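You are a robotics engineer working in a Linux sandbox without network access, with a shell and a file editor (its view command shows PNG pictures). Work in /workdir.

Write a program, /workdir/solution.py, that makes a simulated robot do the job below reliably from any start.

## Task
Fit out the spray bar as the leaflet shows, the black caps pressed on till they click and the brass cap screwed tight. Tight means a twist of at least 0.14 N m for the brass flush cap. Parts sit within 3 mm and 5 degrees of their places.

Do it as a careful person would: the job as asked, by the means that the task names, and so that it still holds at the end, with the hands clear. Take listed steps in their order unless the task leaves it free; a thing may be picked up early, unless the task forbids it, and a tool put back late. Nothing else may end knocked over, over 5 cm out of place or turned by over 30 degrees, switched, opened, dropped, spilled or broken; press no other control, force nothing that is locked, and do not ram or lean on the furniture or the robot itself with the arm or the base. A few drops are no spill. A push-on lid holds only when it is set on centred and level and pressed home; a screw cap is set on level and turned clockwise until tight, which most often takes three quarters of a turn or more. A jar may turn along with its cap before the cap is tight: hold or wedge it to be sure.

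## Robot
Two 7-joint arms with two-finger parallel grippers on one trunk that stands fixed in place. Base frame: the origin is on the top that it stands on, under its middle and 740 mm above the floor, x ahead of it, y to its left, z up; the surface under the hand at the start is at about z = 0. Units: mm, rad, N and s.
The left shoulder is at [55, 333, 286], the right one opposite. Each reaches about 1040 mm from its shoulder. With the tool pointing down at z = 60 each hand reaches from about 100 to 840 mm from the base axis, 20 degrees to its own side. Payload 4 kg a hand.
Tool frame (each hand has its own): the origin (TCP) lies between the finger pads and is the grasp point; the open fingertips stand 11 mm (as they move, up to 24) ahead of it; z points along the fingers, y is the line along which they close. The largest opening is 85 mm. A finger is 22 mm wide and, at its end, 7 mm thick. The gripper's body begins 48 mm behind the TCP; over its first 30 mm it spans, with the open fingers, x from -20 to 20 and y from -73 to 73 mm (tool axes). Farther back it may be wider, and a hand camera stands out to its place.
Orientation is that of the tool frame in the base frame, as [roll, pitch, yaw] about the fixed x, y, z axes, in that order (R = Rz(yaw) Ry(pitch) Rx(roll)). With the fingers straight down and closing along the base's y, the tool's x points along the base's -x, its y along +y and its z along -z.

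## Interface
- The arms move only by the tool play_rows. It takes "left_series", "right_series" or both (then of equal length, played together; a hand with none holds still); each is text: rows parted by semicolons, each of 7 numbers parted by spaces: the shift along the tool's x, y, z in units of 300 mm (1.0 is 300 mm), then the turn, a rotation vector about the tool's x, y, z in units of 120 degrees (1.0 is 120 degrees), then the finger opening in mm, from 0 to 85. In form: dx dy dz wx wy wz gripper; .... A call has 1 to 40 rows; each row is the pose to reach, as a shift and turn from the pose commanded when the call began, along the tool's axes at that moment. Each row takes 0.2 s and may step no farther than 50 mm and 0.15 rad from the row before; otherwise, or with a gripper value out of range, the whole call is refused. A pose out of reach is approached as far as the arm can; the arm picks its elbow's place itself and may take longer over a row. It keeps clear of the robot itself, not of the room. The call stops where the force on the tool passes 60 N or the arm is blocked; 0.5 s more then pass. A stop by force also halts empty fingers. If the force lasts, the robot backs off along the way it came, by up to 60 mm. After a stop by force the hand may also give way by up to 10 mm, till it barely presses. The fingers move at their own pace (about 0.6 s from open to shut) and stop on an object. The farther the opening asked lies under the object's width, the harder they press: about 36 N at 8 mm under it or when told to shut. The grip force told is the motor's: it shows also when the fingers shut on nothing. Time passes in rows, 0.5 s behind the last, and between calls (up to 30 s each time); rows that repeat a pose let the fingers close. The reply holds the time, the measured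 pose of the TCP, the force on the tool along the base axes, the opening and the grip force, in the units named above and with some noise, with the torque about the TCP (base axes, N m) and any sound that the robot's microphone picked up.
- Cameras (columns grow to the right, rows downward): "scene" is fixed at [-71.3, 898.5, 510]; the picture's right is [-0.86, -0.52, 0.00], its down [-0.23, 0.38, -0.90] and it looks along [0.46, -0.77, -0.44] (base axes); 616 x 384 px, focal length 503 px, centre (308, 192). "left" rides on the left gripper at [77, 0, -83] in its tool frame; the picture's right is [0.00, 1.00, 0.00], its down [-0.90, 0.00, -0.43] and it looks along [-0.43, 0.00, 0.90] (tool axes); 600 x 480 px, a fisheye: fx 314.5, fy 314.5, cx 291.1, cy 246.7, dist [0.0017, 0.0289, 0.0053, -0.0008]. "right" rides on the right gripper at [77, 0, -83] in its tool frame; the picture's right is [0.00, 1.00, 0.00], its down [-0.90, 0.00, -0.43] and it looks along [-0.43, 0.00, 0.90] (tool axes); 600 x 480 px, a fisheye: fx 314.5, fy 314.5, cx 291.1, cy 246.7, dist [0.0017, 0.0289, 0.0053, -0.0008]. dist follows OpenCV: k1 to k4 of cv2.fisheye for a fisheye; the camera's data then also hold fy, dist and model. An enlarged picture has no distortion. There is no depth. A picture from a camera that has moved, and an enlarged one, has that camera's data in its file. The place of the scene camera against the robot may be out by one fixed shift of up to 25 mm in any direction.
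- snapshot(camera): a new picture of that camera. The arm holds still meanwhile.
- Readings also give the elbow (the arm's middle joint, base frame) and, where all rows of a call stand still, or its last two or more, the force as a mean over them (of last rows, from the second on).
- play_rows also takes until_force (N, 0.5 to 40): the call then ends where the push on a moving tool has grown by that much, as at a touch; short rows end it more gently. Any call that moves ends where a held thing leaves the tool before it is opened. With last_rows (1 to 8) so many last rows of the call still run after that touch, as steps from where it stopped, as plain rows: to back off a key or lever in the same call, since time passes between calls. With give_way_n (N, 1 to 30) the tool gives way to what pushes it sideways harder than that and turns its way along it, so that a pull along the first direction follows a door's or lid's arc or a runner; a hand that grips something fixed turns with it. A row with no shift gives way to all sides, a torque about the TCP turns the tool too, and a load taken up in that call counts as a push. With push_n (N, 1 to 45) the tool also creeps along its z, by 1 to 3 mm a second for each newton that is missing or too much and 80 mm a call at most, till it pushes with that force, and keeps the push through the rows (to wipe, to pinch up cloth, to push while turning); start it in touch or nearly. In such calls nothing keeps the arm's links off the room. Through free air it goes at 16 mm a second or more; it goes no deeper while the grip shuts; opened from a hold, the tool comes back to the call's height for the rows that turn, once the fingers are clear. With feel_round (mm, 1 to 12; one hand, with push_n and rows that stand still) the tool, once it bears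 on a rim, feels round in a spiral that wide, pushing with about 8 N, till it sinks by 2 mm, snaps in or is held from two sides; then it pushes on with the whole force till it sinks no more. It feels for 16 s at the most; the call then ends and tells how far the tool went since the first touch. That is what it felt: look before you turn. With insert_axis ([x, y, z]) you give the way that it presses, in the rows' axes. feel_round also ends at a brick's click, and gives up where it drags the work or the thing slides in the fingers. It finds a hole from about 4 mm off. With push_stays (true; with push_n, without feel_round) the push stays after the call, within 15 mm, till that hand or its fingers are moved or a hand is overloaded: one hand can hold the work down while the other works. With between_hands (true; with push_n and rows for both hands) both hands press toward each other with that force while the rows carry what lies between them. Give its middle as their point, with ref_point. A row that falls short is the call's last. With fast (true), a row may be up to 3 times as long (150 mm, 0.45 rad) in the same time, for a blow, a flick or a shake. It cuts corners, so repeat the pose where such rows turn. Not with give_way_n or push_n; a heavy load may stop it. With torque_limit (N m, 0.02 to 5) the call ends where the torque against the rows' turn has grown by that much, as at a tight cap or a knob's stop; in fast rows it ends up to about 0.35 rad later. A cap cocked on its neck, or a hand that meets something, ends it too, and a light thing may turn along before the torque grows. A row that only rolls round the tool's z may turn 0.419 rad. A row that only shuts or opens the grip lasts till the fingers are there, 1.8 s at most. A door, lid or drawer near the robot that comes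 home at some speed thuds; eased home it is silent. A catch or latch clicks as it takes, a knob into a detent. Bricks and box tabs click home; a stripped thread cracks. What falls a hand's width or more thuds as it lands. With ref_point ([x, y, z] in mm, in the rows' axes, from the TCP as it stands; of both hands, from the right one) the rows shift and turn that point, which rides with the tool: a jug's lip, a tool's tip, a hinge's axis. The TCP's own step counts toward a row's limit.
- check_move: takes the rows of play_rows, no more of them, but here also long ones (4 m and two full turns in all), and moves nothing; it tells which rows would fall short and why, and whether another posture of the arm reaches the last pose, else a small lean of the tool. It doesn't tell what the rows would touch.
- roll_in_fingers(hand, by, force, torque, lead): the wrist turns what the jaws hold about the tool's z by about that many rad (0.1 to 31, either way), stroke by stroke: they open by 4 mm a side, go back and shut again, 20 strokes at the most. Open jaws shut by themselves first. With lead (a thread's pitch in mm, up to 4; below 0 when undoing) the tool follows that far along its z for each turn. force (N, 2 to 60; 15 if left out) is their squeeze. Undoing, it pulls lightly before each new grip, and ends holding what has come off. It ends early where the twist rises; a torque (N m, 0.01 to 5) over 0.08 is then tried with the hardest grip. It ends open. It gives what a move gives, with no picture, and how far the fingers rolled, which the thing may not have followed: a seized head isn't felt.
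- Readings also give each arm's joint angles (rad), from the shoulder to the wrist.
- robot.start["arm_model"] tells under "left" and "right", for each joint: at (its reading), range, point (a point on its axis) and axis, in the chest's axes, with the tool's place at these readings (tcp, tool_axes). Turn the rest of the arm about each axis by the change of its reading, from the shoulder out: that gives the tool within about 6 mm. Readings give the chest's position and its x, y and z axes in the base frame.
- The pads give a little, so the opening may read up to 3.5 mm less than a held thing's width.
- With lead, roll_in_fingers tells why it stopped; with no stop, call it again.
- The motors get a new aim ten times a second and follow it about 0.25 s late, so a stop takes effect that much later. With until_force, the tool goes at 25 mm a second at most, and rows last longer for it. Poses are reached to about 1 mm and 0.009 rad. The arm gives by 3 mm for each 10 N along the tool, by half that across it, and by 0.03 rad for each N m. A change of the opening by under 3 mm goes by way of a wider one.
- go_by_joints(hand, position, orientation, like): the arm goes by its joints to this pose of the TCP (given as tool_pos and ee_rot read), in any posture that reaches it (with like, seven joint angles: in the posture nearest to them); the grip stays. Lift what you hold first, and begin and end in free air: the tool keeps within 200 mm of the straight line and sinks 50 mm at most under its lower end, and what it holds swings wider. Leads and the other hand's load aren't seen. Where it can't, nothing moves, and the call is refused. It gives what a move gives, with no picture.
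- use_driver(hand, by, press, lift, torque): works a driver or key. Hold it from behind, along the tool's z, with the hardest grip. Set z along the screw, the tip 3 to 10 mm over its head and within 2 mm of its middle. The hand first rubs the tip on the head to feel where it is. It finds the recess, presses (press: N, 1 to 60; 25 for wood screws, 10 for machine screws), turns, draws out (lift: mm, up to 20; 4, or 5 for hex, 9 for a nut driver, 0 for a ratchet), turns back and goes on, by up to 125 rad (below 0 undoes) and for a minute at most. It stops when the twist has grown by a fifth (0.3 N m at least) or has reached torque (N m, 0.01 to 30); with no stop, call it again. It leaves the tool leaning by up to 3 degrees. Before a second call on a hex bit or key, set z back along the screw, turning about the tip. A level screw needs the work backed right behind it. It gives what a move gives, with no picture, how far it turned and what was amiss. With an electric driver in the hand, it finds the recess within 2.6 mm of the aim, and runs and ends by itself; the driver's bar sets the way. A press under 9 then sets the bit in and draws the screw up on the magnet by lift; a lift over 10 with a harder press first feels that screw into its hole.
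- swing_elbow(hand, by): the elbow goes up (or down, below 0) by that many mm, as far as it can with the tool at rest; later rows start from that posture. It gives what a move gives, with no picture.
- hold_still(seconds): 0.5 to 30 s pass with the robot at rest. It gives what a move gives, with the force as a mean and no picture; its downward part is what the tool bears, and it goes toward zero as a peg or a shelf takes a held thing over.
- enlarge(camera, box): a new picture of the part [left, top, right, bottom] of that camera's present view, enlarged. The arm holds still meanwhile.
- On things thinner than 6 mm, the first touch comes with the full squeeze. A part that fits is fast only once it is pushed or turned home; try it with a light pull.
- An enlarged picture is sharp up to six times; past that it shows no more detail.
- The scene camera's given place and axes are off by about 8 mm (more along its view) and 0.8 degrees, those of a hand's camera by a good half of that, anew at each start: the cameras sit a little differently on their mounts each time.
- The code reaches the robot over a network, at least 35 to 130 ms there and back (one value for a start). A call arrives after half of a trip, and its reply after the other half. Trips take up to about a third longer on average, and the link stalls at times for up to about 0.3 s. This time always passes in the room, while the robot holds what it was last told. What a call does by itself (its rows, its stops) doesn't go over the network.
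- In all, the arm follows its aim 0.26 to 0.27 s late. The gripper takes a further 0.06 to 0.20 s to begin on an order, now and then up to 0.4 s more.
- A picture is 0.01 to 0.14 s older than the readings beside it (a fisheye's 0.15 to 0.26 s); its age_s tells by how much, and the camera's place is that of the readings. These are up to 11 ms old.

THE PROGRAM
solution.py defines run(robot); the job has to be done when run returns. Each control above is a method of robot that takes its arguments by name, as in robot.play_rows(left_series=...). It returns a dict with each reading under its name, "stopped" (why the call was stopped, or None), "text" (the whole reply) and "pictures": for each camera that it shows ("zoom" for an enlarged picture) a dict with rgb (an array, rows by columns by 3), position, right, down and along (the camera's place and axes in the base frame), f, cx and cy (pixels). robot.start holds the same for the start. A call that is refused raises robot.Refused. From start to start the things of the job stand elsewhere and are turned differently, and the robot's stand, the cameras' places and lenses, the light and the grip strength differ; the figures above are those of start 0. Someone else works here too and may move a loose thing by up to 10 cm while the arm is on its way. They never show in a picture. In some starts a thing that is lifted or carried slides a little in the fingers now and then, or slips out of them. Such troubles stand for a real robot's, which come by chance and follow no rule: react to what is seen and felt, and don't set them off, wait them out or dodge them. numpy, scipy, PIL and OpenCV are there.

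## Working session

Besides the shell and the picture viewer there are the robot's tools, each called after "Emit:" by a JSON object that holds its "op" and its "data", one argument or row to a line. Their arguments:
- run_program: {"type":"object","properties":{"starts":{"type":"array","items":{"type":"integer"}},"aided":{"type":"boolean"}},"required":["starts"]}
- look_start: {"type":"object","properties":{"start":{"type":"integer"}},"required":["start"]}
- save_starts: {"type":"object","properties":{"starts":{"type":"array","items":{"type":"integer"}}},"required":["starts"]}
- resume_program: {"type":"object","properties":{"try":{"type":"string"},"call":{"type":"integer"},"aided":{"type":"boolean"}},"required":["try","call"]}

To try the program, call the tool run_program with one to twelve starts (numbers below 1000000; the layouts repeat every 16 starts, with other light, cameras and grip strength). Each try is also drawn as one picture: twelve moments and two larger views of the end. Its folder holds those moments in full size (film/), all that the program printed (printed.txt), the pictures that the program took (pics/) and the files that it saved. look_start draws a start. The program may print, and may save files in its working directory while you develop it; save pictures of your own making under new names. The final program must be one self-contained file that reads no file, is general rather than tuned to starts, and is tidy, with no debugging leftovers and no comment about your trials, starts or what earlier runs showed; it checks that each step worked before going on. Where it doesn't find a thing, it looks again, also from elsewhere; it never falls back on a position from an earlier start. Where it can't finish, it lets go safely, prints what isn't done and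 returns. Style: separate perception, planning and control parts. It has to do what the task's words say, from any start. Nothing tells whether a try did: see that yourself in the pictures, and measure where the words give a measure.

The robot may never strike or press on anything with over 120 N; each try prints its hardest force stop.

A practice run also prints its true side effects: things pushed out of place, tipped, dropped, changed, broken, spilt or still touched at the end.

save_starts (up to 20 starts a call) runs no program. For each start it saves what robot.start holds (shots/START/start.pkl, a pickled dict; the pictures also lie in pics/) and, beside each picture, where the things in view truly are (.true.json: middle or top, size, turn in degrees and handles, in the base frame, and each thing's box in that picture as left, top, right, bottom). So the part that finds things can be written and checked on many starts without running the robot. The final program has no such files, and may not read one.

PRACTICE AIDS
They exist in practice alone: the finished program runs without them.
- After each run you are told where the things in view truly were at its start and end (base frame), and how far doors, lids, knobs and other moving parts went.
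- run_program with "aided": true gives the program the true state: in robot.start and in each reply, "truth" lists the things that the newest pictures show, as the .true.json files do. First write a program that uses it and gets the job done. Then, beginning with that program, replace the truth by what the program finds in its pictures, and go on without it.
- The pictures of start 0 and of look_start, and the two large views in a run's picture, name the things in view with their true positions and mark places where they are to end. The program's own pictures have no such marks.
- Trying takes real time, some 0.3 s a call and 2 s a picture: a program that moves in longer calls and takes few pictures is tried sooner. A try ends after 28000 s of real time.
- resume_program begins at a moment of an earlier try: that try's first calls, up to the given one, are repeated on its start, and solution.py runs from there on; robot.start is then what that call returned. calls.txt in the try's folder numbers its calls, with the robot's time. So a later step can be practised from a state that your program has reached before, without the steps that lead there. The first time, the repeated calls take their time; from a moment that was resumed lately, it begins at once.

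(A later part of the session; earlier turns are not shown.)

```bash
cd /workdir && cat src/3_planning.py
```

```text
# ======================================================================================
# Planning: reach, clear ways, holds on a part and poses to look from
# ======================================================================================

UPPER_ARM, FOREARM, WRIST = 421.0, 314.0, 309.5
POINTING_DOWN = np.diag([-1.0, 1.0, -1.0])
ROW_SHIFT, ROW_TURN = 45.0, 0.13
MOST_LEAN = np.radians(68)


class Pose:
    """A pose of the tool. With no lean it points down; a positive lean lifts the camera's side."""

    def __init__(self, position, yaw, lean=0.0, roll=0.0):
        self.position, self.angles = np.array(position, float), np.array([yaw, lean, roll], float)
        self.yaw, self.lean = yaw, lean
        self.rotation = Rotation.from_euler("ZYX", self.angles).as_matrix() @ POINTING_DOWN
        self.wrist = self.position - self.rotation[:, 2] * WRIST

    @classmethod
    def of(cls, position, rotation):
        return cls(position, *Rotation.from_matrix(rotation @ POINTING_DOWN).as_euler("ZYX"))

    @classmethod
    def putting(cls, tool_point, point, yaw, lean=0.0):
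        """The pose that brings a point of the tool frame to a point of the room."""
        return cls(point - cls(point, yaw, lean).rotation @ tool_point, yaw, lean)

    def shifted(self, shift):
        return Pose(self.position + shift, *self.angles)

    def raised(self, by):
        return self.shifted(UP * by)

    def at_height(self, z):
        return self.raised(z - self.position[2])

    def angle_to(self, other):
        return Rotation.from_matrix(self.rotation.T @ other.rotation).magnitude()

    def to_room(self, part):
        return part.moved(self.rotation, self.position)

    def to_tool(self, part):
        return part.moved(self.rotation.T, -self.position @ self.rotation)


def cheapest(options, surcharge):
    """Yields the options (cost, thing) by cost plus surcharge, working out few of the surcharges."""
    ready = []
    for order, (cost, thing) in enumerate(sorted(options, key=lambda option: option[0])):
        while ready and ready[0][0] <= cost:
            yield heapq.heappop(ready)[2]
        extra = surcharge(thing)
        if np.isfinite(extra):
            heapq.heappush(ready, (cost + extra, order, thing))
    while ready:
        yield heapq.heappop(ready)[2]


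# ---- Reach ----

Posture = namedtuple("Posture", "span bearing bend pitch twist forearm")


def posture(hand, pose):
    """The arm with its elbow up: its span and bearing from shoulder to wrist; the wrist's bend and how
    much of it is downward, for below 0 the wrist may flip; the hand's twist, which is 0 at the stop
    of the last joint; and the way that the forearm points."""
    reach = pose.wrist - SHOULDERS[hand]
    span, bearing = np.linalg.norm(reach), bearing_of(reach)
    inner = np.arccos(np.clip((span ** 2 + FOREARM ** 2 - UPPER_ARM ** 2) / (2 * span * FOREARM), -1, 1))
    slope = np.arcsin(reach[2] / span) - inner
    forearm, across = level(bearing) * np.cos(slope) + UP * np.sin(slope), level(bearing + np.pi / 2)
    x, y, z = pose.rotation.T
    pitch = np.cross(forearm, z) @ across
    hinge = np.cross(forearm, z) * np.sign(pitch) + 0.3 * across
    bend, twist = np.arccos(np.clip(forearm @ z, -1, 1)), np.arctan2(-hinge @ x, hinge @ y)
    return Posture(span, bearing, bend, pitch, twist, forearm)


def slack(hand, pose):
    """How far the pose is from the arm's limits: below 0 is out of reach, 1 is at ease."""
    span, bearing, bend, _, twist, _ = posture(hand, pose)
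    return min((span - 246) / 40, (725 - span) / 50, (2.0 - bend) / 0.3, (abs(twist) - 0.15) / 0.5,
               (2.5 - SIDE[hand] * bearing) / 0.6, (1.8 + SIDE[hand] * bearing) / 0.5, 1.0)


def strain(hand, *poses, least_slack=0.12):
    """The cost of working at these poses."""
    least = min(slack(hand, pose) for pose in poses)
    if least < least_slack:
        return np.inf
    flipping = 4 * max(0.0, 0.25 - min(posture(hand, pose).pitch for pose in poses))
    crossing_over = max(0.0, -SIDE[hand] * poses[0].wrist[1] - 150) / 200
    return 0.8 * (1 - least) ** 2 + flipping + crossing_over


def wound_yaw(hand, pose):
    """The pose's yaw, with the whole turns that keep the last joint within its range."""
    _, bearing, _, _, twist, _ = posture(hand, pose)
    near = bearing + SIDE[hand] * (SIDE[hand] * twist % (2 * np.pi))
    return near + wrap(pose.yaw - near)


def remoteness(a, b):
    """About how far the hand's body moves between two poses."""
    return np.linalg.norm(a.position - b.position) + 100 * a.angle_to(b)


def turning(hand, start, goal):
    return abs(wound_yaw(hand, goal) - wound_yaw(hand, start))


def hand_for(point, busy):
    """The hand on the point's side; near the middle, the one that is busy already."""
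    return busy if abs(point[1]) < 130 else "left" if point[1] > 0 else "right"


# ---- Clearance ----

def skin(block, spacing):
    """Points on the faces of a block given by its corners."""
    points = []
    for a, b, c in block[ConvexHull(block).simplices]:
        count = int(max(np.linalg.norm(b - a), np.linalg.norm(c - a), np.linalg.norm(c - b)) / spacing) + 1
        shares = [(i, j) for i in range(count + 1) for j in range(count + 1 - i)]
        points.append(a + np.array(shares) / count @ [b - a, c - a])
    points = np.vstack([block] + points)
    return points[np.unique(np.round(points / (0.6 * spacing)), axis=0, return_index=True)[1]]


@lru_cache(maxsize=None)
def hand_skin(opening):
    return np.vstack([skin(block, 8) for block in finger_blocks(opening)] + [skin(block, 22) for block in HAND_BLOCKS])


def tool_skin(opening, held=None):
    points = hand_skin(round(opening))
    return points if held is None else np.vstack([points, held.solid.vertices])


FOREARM_SKIN = lathe([(46, -back) for back in range(0, 270, 30)] + [(60, -280), (60, -340)], 10)


def clearance(hand, pose, points, solids, enough=15.0):
    """The gap between the solids and the forearm or points of the tool frame; far below 0 if these reach the table."""
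    points = points @ pose.rotation.T + pose.position
    if points[:, 2].min() < 0.3:
        return -10.0
    points = np.vstack([points, FOREARM_SKIN @ frame_along(posture(hand, pose).forearm).T + pose.wrist])
    gap, low, high = enough, points.min(0) - enough, points.max(0) + enough
    for solid in solids:
        if (solid.low < high).all() and (solid.high > low).all():
            near = points[points[:, 2] < solid.high[2] + enough]
            near = near[((near > solid.low - enough) & (near < solid.high + enough)).all(1)]
            if len(near):
                gap = min(gap, solid.distance(near).min())
    return gap


def effort(hand, poses, openings, solids, least_gap, least_slack=0.12):
    """The cost of reaching the poses and of how closely the hand passes things there."""
    cost, gap = strain(hand, *poses, least_slack=least_slack), np.inf
    for pose, opening in product(poses, openings) if np.isfinite(cost) else ():
        gap = min(gap, clearance(hand, pose, tool_skin(opening), solids))
        if gap < least_gap:
            return np.inf
    return cost + crowding(gap - least_gap)


def crowding(spare):
    return np.inf if spare < 0 else 1.2 * max(0.0, 1 - spare / 9) ** 2


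# ---- Ways ----

def in_rows(curve, shift=ROW_SHIFT):
    """Poses along a curve, a function of 0..1, spaced closely enough to be played as rows."""
    coarse = [curve(s) for s in np.linspace(0, 1, 9)]
    steps = [max(np.linalg.norm(b.position - a.position) / shift, a.angle_to(b) / ROW_TURN)
             for a, b in zip(coarse, coarse[1:])]
    count = max(1, int(np.ceil(8 * max(steps))))
    return [curve(i / count) for i in range(1, count + 1)]


def line(start, goal, shift=ROW_SHIFT, whole_turn=None):
    """The straight way, turning the short way unless the yaw's whole change is given."""
    change = wrap(goal.angles - start.angles)
    if whole_turn is not None:
        change[0] = whole_turn
    return in_rows(lambda s: Pose(start.position + s * (goal.position - start.position),
                                  *(start.angles + s * change)), shift)


def rolled(start, angle, step):
    """The start, and poses that roll the tool about its own axis from there."""
    angles = np.linspace(0, angle, int(np.ceil(abs(angle) / step)) + 1)
    return [Pose.of(start.position, start.rotation @ about_z(a)) for a in angles]


def beeline(hand, start, goal):
    return line(start, goal, whole_turn=wound_yaw(hand, goal) - wound_yaw(hand, start))


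def arc(hand, start, goal, upright=False):
    """The way on which the wrist swings round the shoulder; if upright, with no lean in its middle half."""
    def polar(pose):
        x, y, _ = pose.wrist - SHOULDERS[hand]
        return np.r_[np.hypot(x, y), np.arctan2(y, x), pose.position[2], wound_yaw(hand, pose), pose.angles[1:]]

    first, last = polar(start), polar(goal)

    def curve(s):
        radius, bearing, z, *angles = first + s * (last - first)
        if upright:
            angles[1] = start.lean * max(1 - 4 * s, 0) + goal.lean * max(4 * s - 3, 0)
        wrist = SHOULDERS[hand] + radius * level(bearing)
        return Pose(wrist + Pose(wrist, *angles).rotation[:, 2] * WRIST, *angles).at_height(z)

    return in_rows(curve)


def plain_ways(hand, start, goal, points, solids):
    """Yields clear ways within reach, the low and straight ones first. They pass things more
    closely than usual only over the start and the goal, and no more closely than these do."""
    ends = [(pose.position[:2], clearance(hand, pose, points, solids)) for pose in (start, goal)]
    ease = min(slack(hand, start), slack(hand, goal), 0.1) - 0.02
    pitch = min(posture(hand, start).pitch, posture(hand, goal).pitch, 0.2) - 0.08

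    def is_clear(pose):
        least = min(gap + 0.1 * np.linalg.norm(pose.position[:2] - spot) for spot, gap in ends)
        return clearance(hand, pose, points, solids) > min(least, 13.0) - 1.0

    routes = [beeline, arc] + ([partial(arc, upright=True)] if max(abs(start.lean), abs(goal.lean)) > 0.3 else [])
    top = max(start.position[2], goal.position[2])
    for height in (None, top, top + 25, top + 60, top + 110, top + 170, max(top + 10, 360.0)):
        first, last = (start, goal) if height is None else (start.at_height(height), goal.at_height(height))
        for route in routes:
            way = route(hand, first, last)
            if first.position[2] > start.position[2] + 1:
                way = line(start, first, 35) + way
            if last.position[2] > goal.position[2] + 1:
                way = way + [last] + line(last, goal, 35)
            if all(slack(hand, pose) > ease and posture(hand, pose).pitch > pitch for pose in way) and \
                    all(is_clear(pose) for pose in with_halves([start] + way)):
                yield way


def ways(hand, start, goal, points, solids):
    """Yields the plain ways, and then those that go round by a pose beside the start or the goal."""
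    yield from plain_ways(hand, start, goal, points, solids)
    stops = [(end, end.shifted(reach * level(bearing) + 20 * UP))
             for reach in (100, 240) for end in (start, goal) for bearing in np.arange(8) * np.pi / 4]
    stops = [stop for end, stop in stops if slack(hand, stop) > 0.15
             and clearance(hand, stop, points, solids) > max(13.0, clearance(hand, end, points, solids)) - 1]
    stops.sort(key=lambda stop: sum(np.linalg.norm(stop.position - end.position) for end in (start, goal)))
    for stop in stops[:12]:
        there = next(plain_ways(hand, start, stop, points, solids), None)
        onward = there and next(plain_ways(hand, stop, goal, points, solids), None)
        if onward:
            yield there + onward


def with_halves(way):
    for a, b in zip(way, way[1:]):
        yield Pose((a.position + b.position) / 2, *(a.angles + wrap(b.angles - a.angles) / 2))
        yield b


# ---- Holding a part and putting it down ----

Grasp = namedtuple("Grasp", "hand pose held width opening way_out")
Placing = namedtuple("Placing", "pose port")
OVER_GRASP, OVER_ENTRY = 35.0, 10.0


def swing(held):
    """The lean of the tool at which a held part stands upright."""
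    return np.arctan2(held.axis[0], -held.axis[2])


def centred(held):
    """A part in the tool frame as the shut pads leave it: midway between them."""
    return Part(held.kind, held.foot * [1, 0, 1], held.axis * [1, 0, 1])


def is_square(held):
    """Whether a held part lies flat between the pads, not askew."""
    return abs(held.axis[1]) < 0.05


def free_length(held, width):
    """How far a held part's foot stands out from between the pads."""
    heights = np.arange(0, held.shape.length, 0.1)
    x, _, z = (held.foot + heights[:, None] * held.axis).T
    return heights[((np.abs(x) <= PAD_HALF_WIDTH) & (z <= fingertip(width))).argmax()]


def catching_height(held, width):
    """The height of its foot at which a held part can be let go. Pads that hold a tip by its
    flange stop on the strainer, and the tip has to drop the rest of the way."""
    seat = SEATS[held.shape]
    return seat.entry - 1.5 if held.shape is TIP and free_length(held, width) < 6 else seat.caught


def lay_pads(kind, lean, axis, band, aside, direct):
    """How the pads best lie on a band of a resting part, whose axis is given in the tool frame:
    the cost and the part in that frame, or None. A direct grip leaves the part's foot free."""
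    radius, low, high = band
    shape, tip, up = SHAPES[kind], fingertip(2 * radius), Pose(UP, 0, lean).rotation[2]
    middles = corners(np.arange(-12, 12.1, 0.5), (0,), tip + np.arange(-20, 6.1, 0.5))
    feet = middles - axis * (low + high) / 2

    def depth_on_pads(heights, offsets):
        marks = feet[:, None] + (axis * heights[:, None] + np.cross([0, 1, 0], axis) * offsets[:, None])
        return np.minimum(PAD_HALF_WIDTH - np.abs(marks[..., 0]), tip - marks[..., 2])

    heights = np.linspace(low, high, 19)
    contact = (depth_on_pads(heights, 0 * heights) >= 2).mean(1) * (high - low)
    shallow = np.maximum(4.5 - depth_on_pads(heights, 0 * heights).max(1), 0)
    pad_corners = corners((-PAD_HALF_WIDTH, PAD_HALF_WIDTH), (0,), (tip,))[None] - feet[:, None]
    overhang = np.maximum(low - (pad_corners @ axis).min(1), 0)
    floor = (Part(kind, np.zeros(3), axis).surface @ up).min()
    allowed = (contact >= min(4.0, 0.95 * (high - low))) & ((pad_corners @ up).min(1) > floor + 1.4)
    for wide, height in shape.profile[shape.profile[:, 0] > radius + 1]:
        offsets = np.linspace(-1, 1, 9) * np.sqrt(wide ** 2 - radius ** 2)
        allowed &= depth_on_pads(np.full(9, height), offsets).max(1) < -1.5
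    if direct:
        allowed &= depth_on_pads(np.linspace(0, 2.3, 5), np.zeros(5)).max(1) < 0
    if not allowed.any():
        return None
    off_centre = 0.03 * np.abs(middles[:, 0] - aside) + 0.04 * abs(aside)
    cost = 0.04 * (13 - contact) + 0.4 * shallow + 0.06 * overhang + off_centre
    best = np.where(allowed, cost, np.inf).argmin()
    return cost[best], Part(kind, feet[best], axis)


def stands_straight(part):
    return abs(part.axis[2]) > np.cos(0.03)


@lru_cache(maxsize=None)
def holds(kind, tilt, direct):
    """Grips on a part that tilts so far from upright towards the tool's heading, each as
    (cost, the tool's lean, the part in the tool frame, its width)."""
    shape, found = SHAPES[kind], []
    for lean in np.radians(np.arange(-40, 61, 10)):
        axis = (level(0) * np.sin(tilt) + UP * np.cos(tilt)) @ Pose(UP, 0, lean).rotation
        leans = np.abs([lean, np.arctan2(axis[0], -axis[2])])
        if direct and leans[1] > MOST_LEAN:
            continue
        for band in shape.bands + ([] if direct else shape.spare_bands):
            for aside in (0, -5, 5):
                laid = lay_pads(kind, lean, axis, band, aside, direct)
                if laid is not None and not any(np.allclose(laid[1].foot, grip[2].foot) for grip in found):
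                    found.append((laid[0] + 0.3 * leans.sum() + 0.6 * leans @ leans, lean, laid[1], 2 * band[0]))
    return found


def square_grips(part, heading, direct):
    """Yields (cost, pose, held part, width) with the pads flat on the part. Direct ones let it be stood upright."""
    if stands_straight(part):
        yaws = np.radians(np.arange(0, 360, 15)) + heading
    else:
        yaws = bearing_of(part.axis) + np.array([0, np.pi])
    for yaw in yaws:
        tilt = round(np.arctan2(part.axis @ level(yaw), part.axis[2]), 2)
        for cost, lean, held, width in holds(part.kind, tilt, direct):
            yield cost, Pose.putting(held.middle, part.middle, yaw, lean), held, width


def skew_grips(part):
    """Yields the like for pinches across the corners of a lying part, which serve only to get it out of a tight spot."""
    body = part.surface
    for skew in np.radians(np.r_[20:161:10, 200:341:10]) if abs(part.axis[2]) < 0.5 else ():
        yaw = bearing_of(part.axis) + skew
        closing = level(yaw + np.pi / 2)
        ends = body[[(body @ closing).argmin(), (body @ closing).argmax()]]
        width = (ends[1] - ends[0]) @ closing
        for lean, aside in product(np.radians([0, -12, 12, -25, 25, -38, 38, 52]), range(-9, 10, 3)):
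            tip = ends.mean(0) + aside * level(yaw)
            tip[2] = part.lowest() + 2.0 + PAD_HALF_WIDTH * abs(np.sin(lean))
            pose = Pose.putting(UP * fingertip(width), tip, yaw, lean)
            x, _, z = ((ends - pose.position) @ pose.rotation).T
            bite = min(PAD_HALF_WIDTH - np.abs(x).max(), fingertip(width) - z.max())
            if bite > 0.5:
                yield abs(np.cos(skew)) + abs(lean) + 0.2 * max(4 - bite, 0), pose, pose.to_tool(part), width


def grasps(part, grips, poses_now, busy, solids, failed):
    """Yields the grips that either hand can take, the best first, but none like those that have failed.

    The hand comes and goes straight up or, if it leans, along its fingers. The pads may go as deep
    into a solid as the part seems to, for the thing itself can't be there.
    """
    least_gap = np.clip(1 + min(solid.distance(part.surface).min() for solid in solids), -2.5, 0.5)
    options = [(cost + tight + slanting + 0.4 * (hand != busy), Grasp(hand, pose, held, width, width + room, way_out))
               for cost, pose, held, width in grips for room, tight in ((14, 0), (7, 0.3)) for hand in SIDE
               for way_out, slanting in [(UP, 0), (-pose.rotation[:, 2], 0.6)][:1 + (abs(pose.lean) > 0.3)]]

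    def surcharge(grasp):
        poses = [backed_off(grasp, by) for by in (0, OVER_GRASP, 80)]
        cost = effort(grasp.hand, poses, (grasp.opening, grasp.width), solids, least_gap)
        if np.isinf(cost):
            return cost
        if least_gap < 0.5:
            points = tool_skin(grasp.opening)
            behind_pads = points[points[:, 2] < fingertip(grasp.opening) - PAD_LENGTH]
            cost += crowding(min(clearance(grasp.hand, pose, behind_pads, solids) for pose in poses) - 0.5)
        line_of_sight = np.linspace(grasp.held.middle, CAMERA_PLACE, 16)[4:]
        hidden = clearance(grasp.hand, grasp.pose, line_of_sight, solids) < 6
        return cost + 0.8 * hidden + 0.05 * turning(grasp.hand, poses_now[grasp.hand], grasp.pose)

    return (grasp for grasp in cheapest(options, surcharge) if not any(is_like(grasp, other) for other in failed))


def backed_off(grasp, by):
    return grasp.pose.shifted(grasp.way_out * by)


def is_like(grasp, other):
    near = np.linalg.norm(grasp.pose.position - other.pose.position) < 12
    return grasp.hand == other.hand and near and grasp.pose.angle_to(other.pose) < 0.3


def grasp_on(grasp, part):
    """The grasp's pose, moved on to the part as it has now been located."""
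    yaw = grasp.pose.yaw
    if not stands_straight(part):
        yaw += wrap(2 * (bearing_of(part.axis) - bearing_of(grasp.pose.to_room(grasp.held).axis))) / 2
    return Pose.putting(grasp.held.middle, part.middle, yaw, grasp.pose.lean)


def over_entry(pose, held):
    """The pose from which the held part is lowered on to its seat."""
    seat = SEATS[held.shape]
    return pose.raised(seat.clear - seat.rest + OVER_ENTRY)


def placings(hand, held, width, now, scene, ports, but_part=None, ahead=False):
    """Yields ways to set a held part on one of the ports, best with the fingers either side of the bar.
    Planning ahead, it leaves room for the part to sit a little differently in the fingers."""
    bar, lean, options = scene.bars[hand], swing(held), []
    least_gap, least_slack = (2.0, 0.18) if ahead else (0.8, 0.05)
    for port in ports if abs(lean) < MOST_LEAN + 0.15 else ():
        for angle in np.radians(np.arange(0, 360, 15)):
            pose = Pose.putting(held.foot, bar.port(port, SEATS[held.shape].rest), bar.bearing + angle, lean)
            cost = 0.5 * abs(np.sin(angle)) + 0.04 * turning(hand, now, pose)
            options.append((cost + 0.001 * np.linalg.norm(pose.position - now.position), Placing(pose, port)))

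    def surcharge(placing):
        poses = [placing.pose, over_entry(placing.pose, held), placing.pose.raised(70)]
        return effort(hand, poses, (width + 9,), scene.solids(but_part, placing.port), least_gap, least_slack)

    return cheapest(options, surcharge)


def direct_tasks(part, poses_now, busy, scene, ports, but_part, failed=()):
    """Yields grasps on the part, each with a placing on one of the ports."""
    hopeless = set()
    grips = square_grips(part, poses_now[busy].yaw, direct=True)
    for grasp in islice(grasps(part, grips, poses_now, busy, scene.solids(but_part), failed), 80):
        if (grasp.hand, grasp.held) not in hopeless:
            onward = placings(grasp.hand, grasp.held, grasp.width, grasp.pose, scene, ports, but_part, ahead=True)
            placing = next(onward, None)
            if placing is None:
                hopeless.add((grasp.hand, grasp.held))
            else:
                yield grasp, placing


def free_spots(hand, near, scene, solids, count):
    """Places on the table with room around them, well apart, each with its cost."""
    spots = corners(np.arange(120, 661, 30), SIDE[hand] * np.arange(-150, 661, 30), (10,))
    reach = np.linalg.norm((spots - SHOULDERS[hand])[:, :2], axis=1)
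    room = np.min([solid.distance(spots) for solid in solids], axis=0)
    if scene.table is not None:
        room = np.minimum(room, -scene.table.distance(spots) - 40)
    costs = 0.015 * np.maximum(100 - room, 0) + 0.001 * np.linalg.norm(spots - near, axis=1)
    costs[(reach < 280) | (reach > 620) | (room < 35)] = np.inf
    for _ in range(count):
        best = costs.argmin()
        if np.isfinite(costs[best]):
            yield costs[best], spots[best]
        costs[np.linalg.norm(spots - spots[best], axis=1) < 80] = np.inf


def layings(hand, held, width, now, scene, ports=(), but_part=None):
    """Yields ways to put a held part down in a free place, upright if it can be. With ports, only
    those after which it can be taken straight to one of them."""
    solids, on_its_side = scene.solids(but_part), np.pi / 2 - held.shape.lying[0]
    leans = [(wrap(swing(held) + tilt), tilt != 0) for tilt in (0, on_its_side, -on_its_side)]
    options = []
    for lean, lying in leans if is_square(held) else [(now.lean, True)]:
        level_pose = Pose(np.zeros(3), 0, lean)
        laid = level_pose.to_room(held)
        under = max(laid.lowest() + 1 - (tool_skin(width) @ level_pose.rotation[2]).min(), 0)
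        if abs(lean) > MOST_LEAN or under > (8 if lying else 2):
            continue
        for spot_cost, spot in free_spots(hand, now.position, scene, solids, 14):
            for yaw in np.radians(np.arange(0, 360, 30)):
                pose = Pose.putting(held.middle, np.r_[spot[:2], laid.middle[2] - laid.lowest()], yaw, lean)
                cost = spot_cost + 2 * lying + 0.1 * under + 0.05 * turning(hand, now, pose)
                options.append((cost, (Placing(pose.raised(under), None), pose.to_room(held))))

    def surcharge(option):
        placing, part = option
        cost = effort(hand, [placing.pose, placing.pose.raised(60)], (width + 12,), solids, 5)
        for rolled_by in (-0.12, 0.12) if ports and np.isfinite(cost) else ():
            spin, poses = about_z(rolled_by), dict.fromkeys(SIDE, placing.pose)
            laid = part.moved(spin, part.middle - spin @ part.middle)
            grasp, onward = next(direct_tasks(laid, poses, hand, scene, ports, but_part), (None, None))
            if grasp is None:
                return np.inf
            cost += 0.5 * (strain(grasp.hand, grasp.pose) + strain(grasp.hand, onward.pose))
        return cost

    return (placing for placing, _ in cheapest(options, surcharge))


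def tasks(part, poses_now, busy, scene, ports, failed=()):
    """Yields (grasp, placing): those that bring the part on to a port, then those that put it down in a better way."""
    yield from islice(direct_tasks(part, poses_now, busy, scene, ports, part, failed), 12)
    for grips in (square_grips(part, poses_now[busy].yaw, direct=False), skew_grips(part)):
        tried = set()
        for grasp in islice(grasps(part, grips, poses_now, busy, scene.solids(part), failed), 60):
            if (grasp.hand, grasp.held) not in tried and len(tried) < 10:
                tried.add((grasp.hand, grasp.held))
                placing = next(layings(grasp.hand, grasp.held, grasp.width, grasp.pose, scene, ports, part), None)
                if placing is not None:
                    yield grasp, placing


STROKE, SCREWING_OPENING = 1.7, 2 * FLUSH_CAP.radius + 8


def screwing_poses(hand, scene):
    """Yields poses from which a clockwise stroke on the flush cap stays clear of its neighbour."""
    bar, options = scene.bars[hand], []
    for across in (bar.bearing, bar.bearing + np.pi):
        for off in np.radians([0, -8, 8]):
            z = SEATS[FLUSH_CAP].rest + 2 + fingertip(2 * FLUSH_CAP.radius)
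            options.append((abs(off), Pose(bar.port(FLUSH_PORT, z), across + off + STROKE / 2)))
    solids = scene.solids(but_port=FLUSH_PORT)

    def surcharge(start):
        stroke = [Pose(start.position, start.yaw - angle) for angle in np.linspace(0, STROKE, 10)]
        if turning(hand, stroke[0], stroke[-1]) > np.pi:
            return np.inf
        return effort(hand, stroke, (SCREWING_OPENING,), solids, 1.0)

    return cheapest(options, surcharge)


# ---- Poses to look from ----

CRUISING_HEIGHT = 380.0


def home(hand, wall):
    """A high pose out of the other arm's way and well off the wall."""
    side = SIDE[hand]
    poses = [Pose(SHOULDERS[hand] + radius * level(side * bearing), side * np.pi / 2).at_height(CRUISING_HEIGHT)
             for bearing in (0.35, 0, -0.35, -0.7) for radius in (330, 240)]
    return max(poses, key=lambda pose: clearance(hand, pose, tool_skin(85), wall, 60))


def survey_poses(hand, round_, wall):
    """High poses whose wide pictures cover this hand's half of the table; each round has others."""
    x, shift, turned = [(380, 0, 0.0), (270, 110, 0.5), (480, 50, -0.4)][round_ % 3]
    side, poses = SIDE[hand], []
    for y in (500, 260, 20):
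        options = [Pose([x + forward, side * (y + shift), 340], side * (np.pi / 2 + turned)) for forward in (0, 50, -100)]
        poses += [pose for pose in options
                  if slack(hand, pose) > 0.2 and clearance(hand, pose, tool_skin(85), wall, 50) >= 50][:1]
    return poses


def viewpoints(hand, point, now, solids, height, over, yaws=None):
    """Yields poses from which the camera sees the point. It lies `height` ahead of the TCP and
    `over` towards the camera's side."""
    options = []
    for yaw in now.yaw + np.radians(np.arange(0, 360, 20)) if yaws is None else yaws:
        for lean in np.radians([0, -12, 12, -24, 24, -36, 36]):
            for share in (1.0, 0.5, 0.0):
                pose = Pose.putting(np.array([over * share, 0, height]), point, yaw, lean)
                cost = 1.5 * abs(lean) + 0.5 * (1 - share) + 0.08 * turning(hand, now, pose)
                options.append((cost, pose))
    return cheapest(options, lambda pose: effort(hand, [pose], (85,), solids, 5))


def calibration_sights(bar):
    """What a hand looks at to calibrate its camera: (point, height, over, yaws), far and near,
    from across the bar and from both its ends."""
    spread = np.radians([0, -20, 20])
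    across = np.r_[bar.bearing + np.pi / 2 + spread, bar.bearing - np.pi / 2 + spread]
    return [(bar.port(2.5), 190, 60, across), (bar.port(1.2), 50, 0, bar.bearing + spread),
            (bar.port(0.6), 70, 30, across), (bar.port(4.2), 70, 30, across),
            (bar.port(3.7), 50, 0, bar.bearing + np.pi + spread)]
```

```bash
cd /workdir && sed -n 1,380p src/4_control.py
```

```text
# ======================================================================================
# Control: the arms and the job
# ======================================================================================

class Trouble(Exception):
    """An attempt went wrong in a way that a fresh look may mend."""


class GiveUp(Exception):
    """The job can't be taken further."""


WIDE_OPEN, HOLD_TOLERANCE = 85.0, 3.0
AXIAL_STIFFNESS = 3.3
AIMED_TWIST, SURE_TWIST = 1.5 * TIGHT_TWIST, 1.25 * TIGHT_TWIST
ELBOW_UP = [0, 0.3, 0, 1.5, 0, 1.3, 1.57]


def has_clicked(reply):
    return any(sound in (reply.get("heard") or "") for sound in ("snap", "click"))


class Arm:
    """One arm with its gripper and camera. `held` is the part in its fingers, in the tool frame."""

    def __init__(self, robot, hand, readings):
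        self.robot, self.hand, self.readings = robot, hand, readings
        self.camera = Camera(robot.start["pictures"][hand])
        self.other = None
        self.grip, self.held, self.held_width, self.held_excess = WIDE_OPEN, None, 0.0, 0.0
        self.offset = np.zeros(3)
        self.snags = []

    def read(self, name):
        return np.array(self.readings[f"{self.hand}_{name}"], float)

    @property
    def pose(self):
        """The tool's pose, in the same terms as the pictures of its camera."""
        return Pose.of(self.read("tool_pos") + self.offset, Rotation.from_euler("xyz", self.read("ee_rot")).as_matrix())

    @property
    def width(self):
        return float(self.read("grip_width"))

    def has_hold(self):
        return self.held is not None and abs(self.width - self.held_width) < HOLD_TOLERANCE

    def outline(self):
        pose = self.pose
        return [block @ pose.rotation.T + pose.position for block in finger_blocks(self.width) + HAND_BLOCKS]

    def series(self, poses):
        """The poses as rows; a turn that passes half a circle is carried on the same way round."""
        start, rows, spin = self.pose, [], np.zeros(3)
        for pose in poses:
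            shift = (pose.position - start.position) @ start.rotation
            short = Rotation.from_matrix(start.rotation.T @ pose.rotation).as_rotvec()
            spin = min(short, short - 2 * np.pi * unit(short), key=lambda v: np.linalg.norm(v - spin))
            rows.append(" ".join(f"{value:.6f}" for value in (*shift / 300, *spin / np.radians(120), self.grip)))
        return {f"{self.hand}_series": "; ".join(rows)}

    def play(self, poses, **options):
        """Plays the poses as rows and returns the last reply."""
        while True:
            start = self.pose
            count = next((i for i, pose in enumerate(poses[:40]) if start.angle_to(pose) > 2.9), 40)
            try:
                reply = self.robot.play_rows(**self.series(poses[:count]), **options)
            except self.robot.Refused as refusal:
                raise Trouble(f"a move was refused: {refusal}") from refusal
            self.readings.update(reply)
            poses = poses[count:]
            if self.held is not None and not self.has_hold():
                raise Trouble(f"the {self.held.kind} slipped out of the fingers")
            if reply["stopped"] or not poses:
                return reply

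    def move(self, way, **options):
        """Follows the way to its end, or raises Trouble. After a bump, the hand backs off and notes the place."""
        start = self.pose
        reply = self.play(way + way[-1:], **options)
        pose, tolerance = self.pose, 6 + 0.015 * np.linalg.norm(way[-1].position - start.position)
        if np.linalg.norm(pose.position - way[-1].position) <= tolerance and pose.angle_to(way[-1]) <= 0.04:
            return
        if reply["stopped"] and "until_force" not in options:
            path = [start] + way
            reached = int(np.argmin([remoteness(pose, step) for step in path]))
            self.snags.append(path[min(reached + 1, len(way))])
            self.play(line(pose, path[max(reached - 2, 0)], 20))
        raise Trouble(f"the {self.hand} hand did not get there: {reply['stopped'] or 'out of reach'}")

    def head_for(self, goal):
        """Goes straight to a pose in free air, turning the way that the last joint allows."""
        self.play(line(self.pose, goal, whole_turn=wound_yaw(self.hand, goal) - self.wound_yaw()))

    def line_up(self, goal):
        """Goes to a near pose and corrects until the tool stands closely over it."""
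        for _ in range(3):
            reply = self.play(line(self.pose, goal, 5), until_force=5)
            if reply["stopped"] or np.linalg.norm((self.pose.position - goal.position)[:2]) < 0.45:
                return

    def rise(self, by, direction=UP):
        goal = self.pose.shifted(direction * by)
        reply = self.play(line(self.pose, goal, 25))
        if reply["stopped"] or np.linalg.norm(self.pose.position - goal.position) > 15:
            raise Trouble(f"the {self.hand} hand did not come up: {reply['stopped'] or 'out of reach'}")

    def is_held_down(self):
        """Whether what the fingers hold withstands a light pull."""
        return bool(self.play(line(self.pose, self.pose.raised(8), 2), until_force=8)["stopped"])

    def twist_up_to(self, aim):
        """Turns slowly clockwise, seen from above, until the twist reaches the aim. Returns the twist reached."""
        self.play([self.pose] * 3)
        poses = rolled(self.pose, 0.7, 0.02)
        reply = self.play(poses + poses[-1:] * 3, torque_limit=max(aim + self.read("wrist_torque")[2], 0.05))
        return aim if "torque" in (reply["stopped"] or "") else -float(self.read("wrist_torque")[2])

        self.grip = min(opening, WIDE_OPEN)
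        self.play([self.pose])

    def let_go(self, opening):
        self.held = None
        self.set_grip(opening)

    def reaches(self, poses):
        """Whether the poses keep off known snags and the robot finds that it can pass through them."""
        if any(remoteness(pose, snag) < 25 for pose in poses for snag in self.snags):
            return False
        every = -(-len(poses) // 40)
        try:
            return "fall short" not in self.robot.check_move(**self.series(poses[::-every][::-1]))["text"]
        except self.robot.Refused:
            return False

    def is_contorted(self):
        joints = self.read("joint angles")
        askew = joints[0] + SIDE[self.hand] * posture(self.hand, self.pose).bearing
        return max(abs(askew), abs(joints[2]), abs(joints[4])) > 1.5

    def raise_elbow(self):
        if abs(self.read("joint angles")[2]) > 0.7:
            self.readings.update(self.robot.swing_elbow(hand=self.hand, by=200))

    def wound_yaw(self):
        """The tool's yaw, with the whole turns that the last joint tells."""
        near = posture(self.hand, self.pose).bearing + SIDE[self.hand] * (np.pi - self.read("joint angles")[6])
        return near + wrap(self.pose.yaw - near)

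    def go_by_joints(self, pose):
        angles = Rotation.from_matrix(pose.rotation).as_euler("xyz")
        self.readings.update(self.robot.go_by_joints(
            hand=self.hand, position=pose.position.tolist(), orientation=angles.tolist(), like=ELBOW_UP))

    def _view(self, picture):
        view = View(picture, self.camera, self.width, self.other.outline())
        self.offset = view.tool_position - self.read("tool_pos")
        return view

    def look_around(self, reply=None):
        """A wide picture: a new one, or the one in a reply that is at hand."""
        picture = (reply or self.robot.snapshot(camera=self.hand))["pictures"][self.hand]
        if len(self.camera.table_tints) < 4:
            self.camera.learn_table(picture["rgb"])
        return self._view(picture)

    def look_at(self, point, radius):
        """An enlarged picture of the space within the radius of the point."""
        pose = self.pose
        sight = self.camera.sight(pose.position, pose.rotation)
        half = np.clip(radius * sight.scale(point), 50, 200)
        centre = np.clip(sight.project(point), half, self.camera.size - half)
        box = [int(value) for value in (*(centre - half), *(centre + half))]
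        return self._view(self.robot.enlarge(camera=self.hand, box=box)["pictures"]["zoom"])


Task = namedtuple("Task", "arm grasp placing")


class Job:
    """Works through the leaflet, checking each step before the next."""

    SPARE_ATTEMPTS, MOST_SETBACKS, MOST_SEARCHES, MOST_STROKES = 20, 3, 4, 24

    def __init__(self, robot):
        self.robot, readings = robot, dict(robot.start)
        self.arms = {hand: Arm(robot, hand, readings) for hand in SIDE}
        self.arms["left"].other, self.arms["right"].other = self.arms["right"], self.arms["left"]
        self.scene = Scene()
        self.active = None
        self.surveys, self.searches = 0, 0
        self.setbacks, self.failed_grasps = [], []
        self.twist = 0.0

    def run(self):
        self.persist(self.get_ready)
        views = self.persist(self.look_for_bar)
        for arm in (self.active, self.active.other):
            self.persist(self.calibrate, arm)
        self.scene.survey(views)
        for step in STEPS[:-1]:
            self.do_step(step)
        self.persist(self.fit_flush_cap)

    def persist(self, action, *arguments, attempts=4):
        for _ in range(attempts):
            try:
                return action(*arguments)
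            except Trouble as trouble:
                self.recover(trouble)
        raise GiveUp(f"{action.__name__} failed {attempts} times")

    def unfinished(self):
        missing = [f"{kind} on port {port + 1}" for step in STEPS for port, kind in self.open_ports(step).items()]
        return missing + ([] if self.twist >= TIGHT_TWIST else ["tightening the brass cap"])

    # ---- Getting about ----

    def get_ready(self):
        """Finds the leaflet and the wall, if need be by turning the hands on the spot. Then lifts
        both hands over everything and brings them home, the outer one first."""
        arms = sorted(self.arms.values(), key=lambda arm: -SIDE[arm.hand] * arm.pose.position[1])
        views = [arm.look_around(self.robot.start) for arm in arms]
        self.scene.find_tall_things(views)
        for yaw, arm in product((np.pi / 2, np.pi), arms):
            if self.scene.leaflet is None:
                arm.head_for(Pose(arm.pose.position, SIDE[arm.hand] * yaw).at_height(CRUISING_HEIGHT))
                views.append(arm.look_around())
                self.scene.find_tall_things(views)
        for arm in arms:
            arm.play(line(arm.pose, arm.pose.at_height(CRUISING_HEIGHT)))
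            arm.head_for(home(arm.hand, self.scene.wall))
            self.straighten(arm)

    def use(self, arm):
        """Sends the other arm home, so that only one is over the table."""
        if self.active is not None and self.active is not arm:
            self.park(self.active)
        self.active = arm
        return arm

    def park(self, arm):
        """Brings the hand home; a contorted arm gets there without turning its last joint."""
        goal = home(arm.hand, self.scene.wall)
        arm.raise_elbow()
        if arm.is_contorted():
            swung = posture(arm.hand, goal).bearing - posture(arm.hand, arm.pose).bearing
            self.travel(arm, Pose(goal.position, arm.pose.yaw + swung))
            self.straighten(arm)
        self.travel(arm, goal)
        self.straighten(arm)

    def straighten(self, arm):
        """Brings the elbow of an arm that is at home up again, if it has strayed."""
        if arm.is_contorted():
            try:
                arm.go_by_joints(home(arm.hand, self.scene.wall))
            except self.robot.Refused as refusal:
                print(f"The {arm.hand} elbow stays where it is: {refusal}")

    def find_way(self, arm, goal, beyond=()):
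        """A clear way to the goal that the robot confirms along with the poses beyond it, or None."""
        points = tool_skin(arm.held_width if arm.held is not None else max(arm.width, arm.grip), arm.held)
        for way in islice(ways(arm.hand, arm.pose, goal, points, self.scene.solids()), 4):
            if arm.reaches(way + list(beyond)):
                return way
        return None

    def travel(self, arm, goal):
        way = self.find_way(arm, goal)
        if way is None:
            raise Trouble(f"no clear way for the {arm.hand} hand")
        arm.move(way)

    def travel_to_any(self, arm, goals, most=6):
        for goal in islice(goals, most):
            way = self.find_way(arm, goal)
            if way is not None:
                arm.move(way)
                return True
        return False

    def recover(self, trouble):
        """Frees the hand after a failed attempt and looks at what is under it."""
        print(f"Trying again: {trouble}")
        arm = self.active
        if arm is None:
            return
        try:
            self.free(arm)
            if arm.pose.position[2] < 230:
                arm.play(line(arm.pose, arm.pose.at_height(230), 25))
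            if arm.is_contorted():
                self.park(arm)
            if arm.hand in self.scene.bars:
                self.scene.update_parts(arm.look_around())
        except Trouble as further:
            print(f"While recovering: {further}")

    def free(self, arm):
        """Lifts the hand off the work and puts down what it holds, unless that is stuck fast."""
        if arm.has_hold() and arm.pose.position[2] < 150:
            if arm.play(line(arm.pose, arm.pose.at_height(150), 5), until_force=15)["stopped"]:
                arm.held = None
        if arm.has_hold():
            self.put_down(arm)
        arm.let_go(max(arm.width + 6, 24))
        if arm.pose.position[2] < 150:
            arm.play(line(arm.pose, arm.pose.at_height(150), 25))

    # ---- Looking ----

    def look_over_table(self):
        """Wide pictures of the whole table from both hands."""
        views = []
        round_, self.surveys = self.surveys, self.surveys + 1
        for arm in sorted(self.arms.values(), key=lambda arm: arm is not self.active):
            self.use(arm).grip = WIDE_OPEN
            for pose in survey_poses(arm.hand, round_, self.scene.wall):
                if self.travel_to_any(arm, [pose, pose.shifted([30, 0, 0])]):
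                    views.append(arm.look_around())
        if not views:
            raise Trouble("no view of the table")
        return views

    def look_for_bar(self):
        views = self.look_over_table()
        self.scene.find_tall_things(views)
        self.scene.bar = find_bar(views)
        if self.scene.bar is None:
            raise Trouble("the bar was not seen")
        return views

    def survey(self):
        self.scene.survey(self.look_over_table())

    def calibrate(self, arm):
        """Finds how the arm's camera sits and where the ports are for this arm."""
        self.use(arm).grip = WIDE_OPEN
        views, bar = [], self.scene.bar
        for point, height, over, yaws in calibration_sights(bar):
            if self.travel_to_any(arm, viewpoints(arm.hand, point, arm.pose, self.scene.solids(), height, over, yaws)):
                views.append(arm.look_at(point, 155 if height > 100 else 110))
        if len(views) < 4:
            raise Trouble("too few views of the bar")
        if not self.scene.bars:
            bar = orient_bar(views, calibrate(views, bar, range(1, FLUSH_PORT))[1])
            if bar is None:
                raise Trouble("the ends of the bar can't be told apart")
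        mount, bar, misfit = calibrate(views, bar, range(FLUSH_PORT))
        if misfit > 0.8:
            raise Trouble("the views of the bar disagree")
        arm.camera.mount, self.scene.bar, self.scene.bars[arm.hand] = mount, bar, bar

    def examine(self, part, arm):
        """Goes over the part and locates it closely. Returns it with the picture."""
        scene = self.scene
        # From straight above, a black cap's glossy sides mirror the table.
        over = -10 if part.shape is QUICK_CAP else 70
        for arm in (arm, arm.other):
            self.use(arm).grip = 50.0
            if self.travel_to_any(arm, viewpoints(arm.hand, part.middle, arm.pose, scene.solids(), 140, over)):
                break
        else:
            raise Trouble(f"no view of a {part.kind}")
        wide = arm.look_around()
        if scene.furniture_has_moved(wide):
            self.survey()
            return None, None
        scene.update_parts(wide)
        near = [p for p in scene.loose if p.kind in lookalikes(part.kind) and apart(p, part) < 40]
        if not near:
            raise Trouble(f"a {part.kind} is no longer where it was")
        part = min(near, key=lambda p: apart(p, part))
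        view = arm.look_at(part.middle, 40)
```

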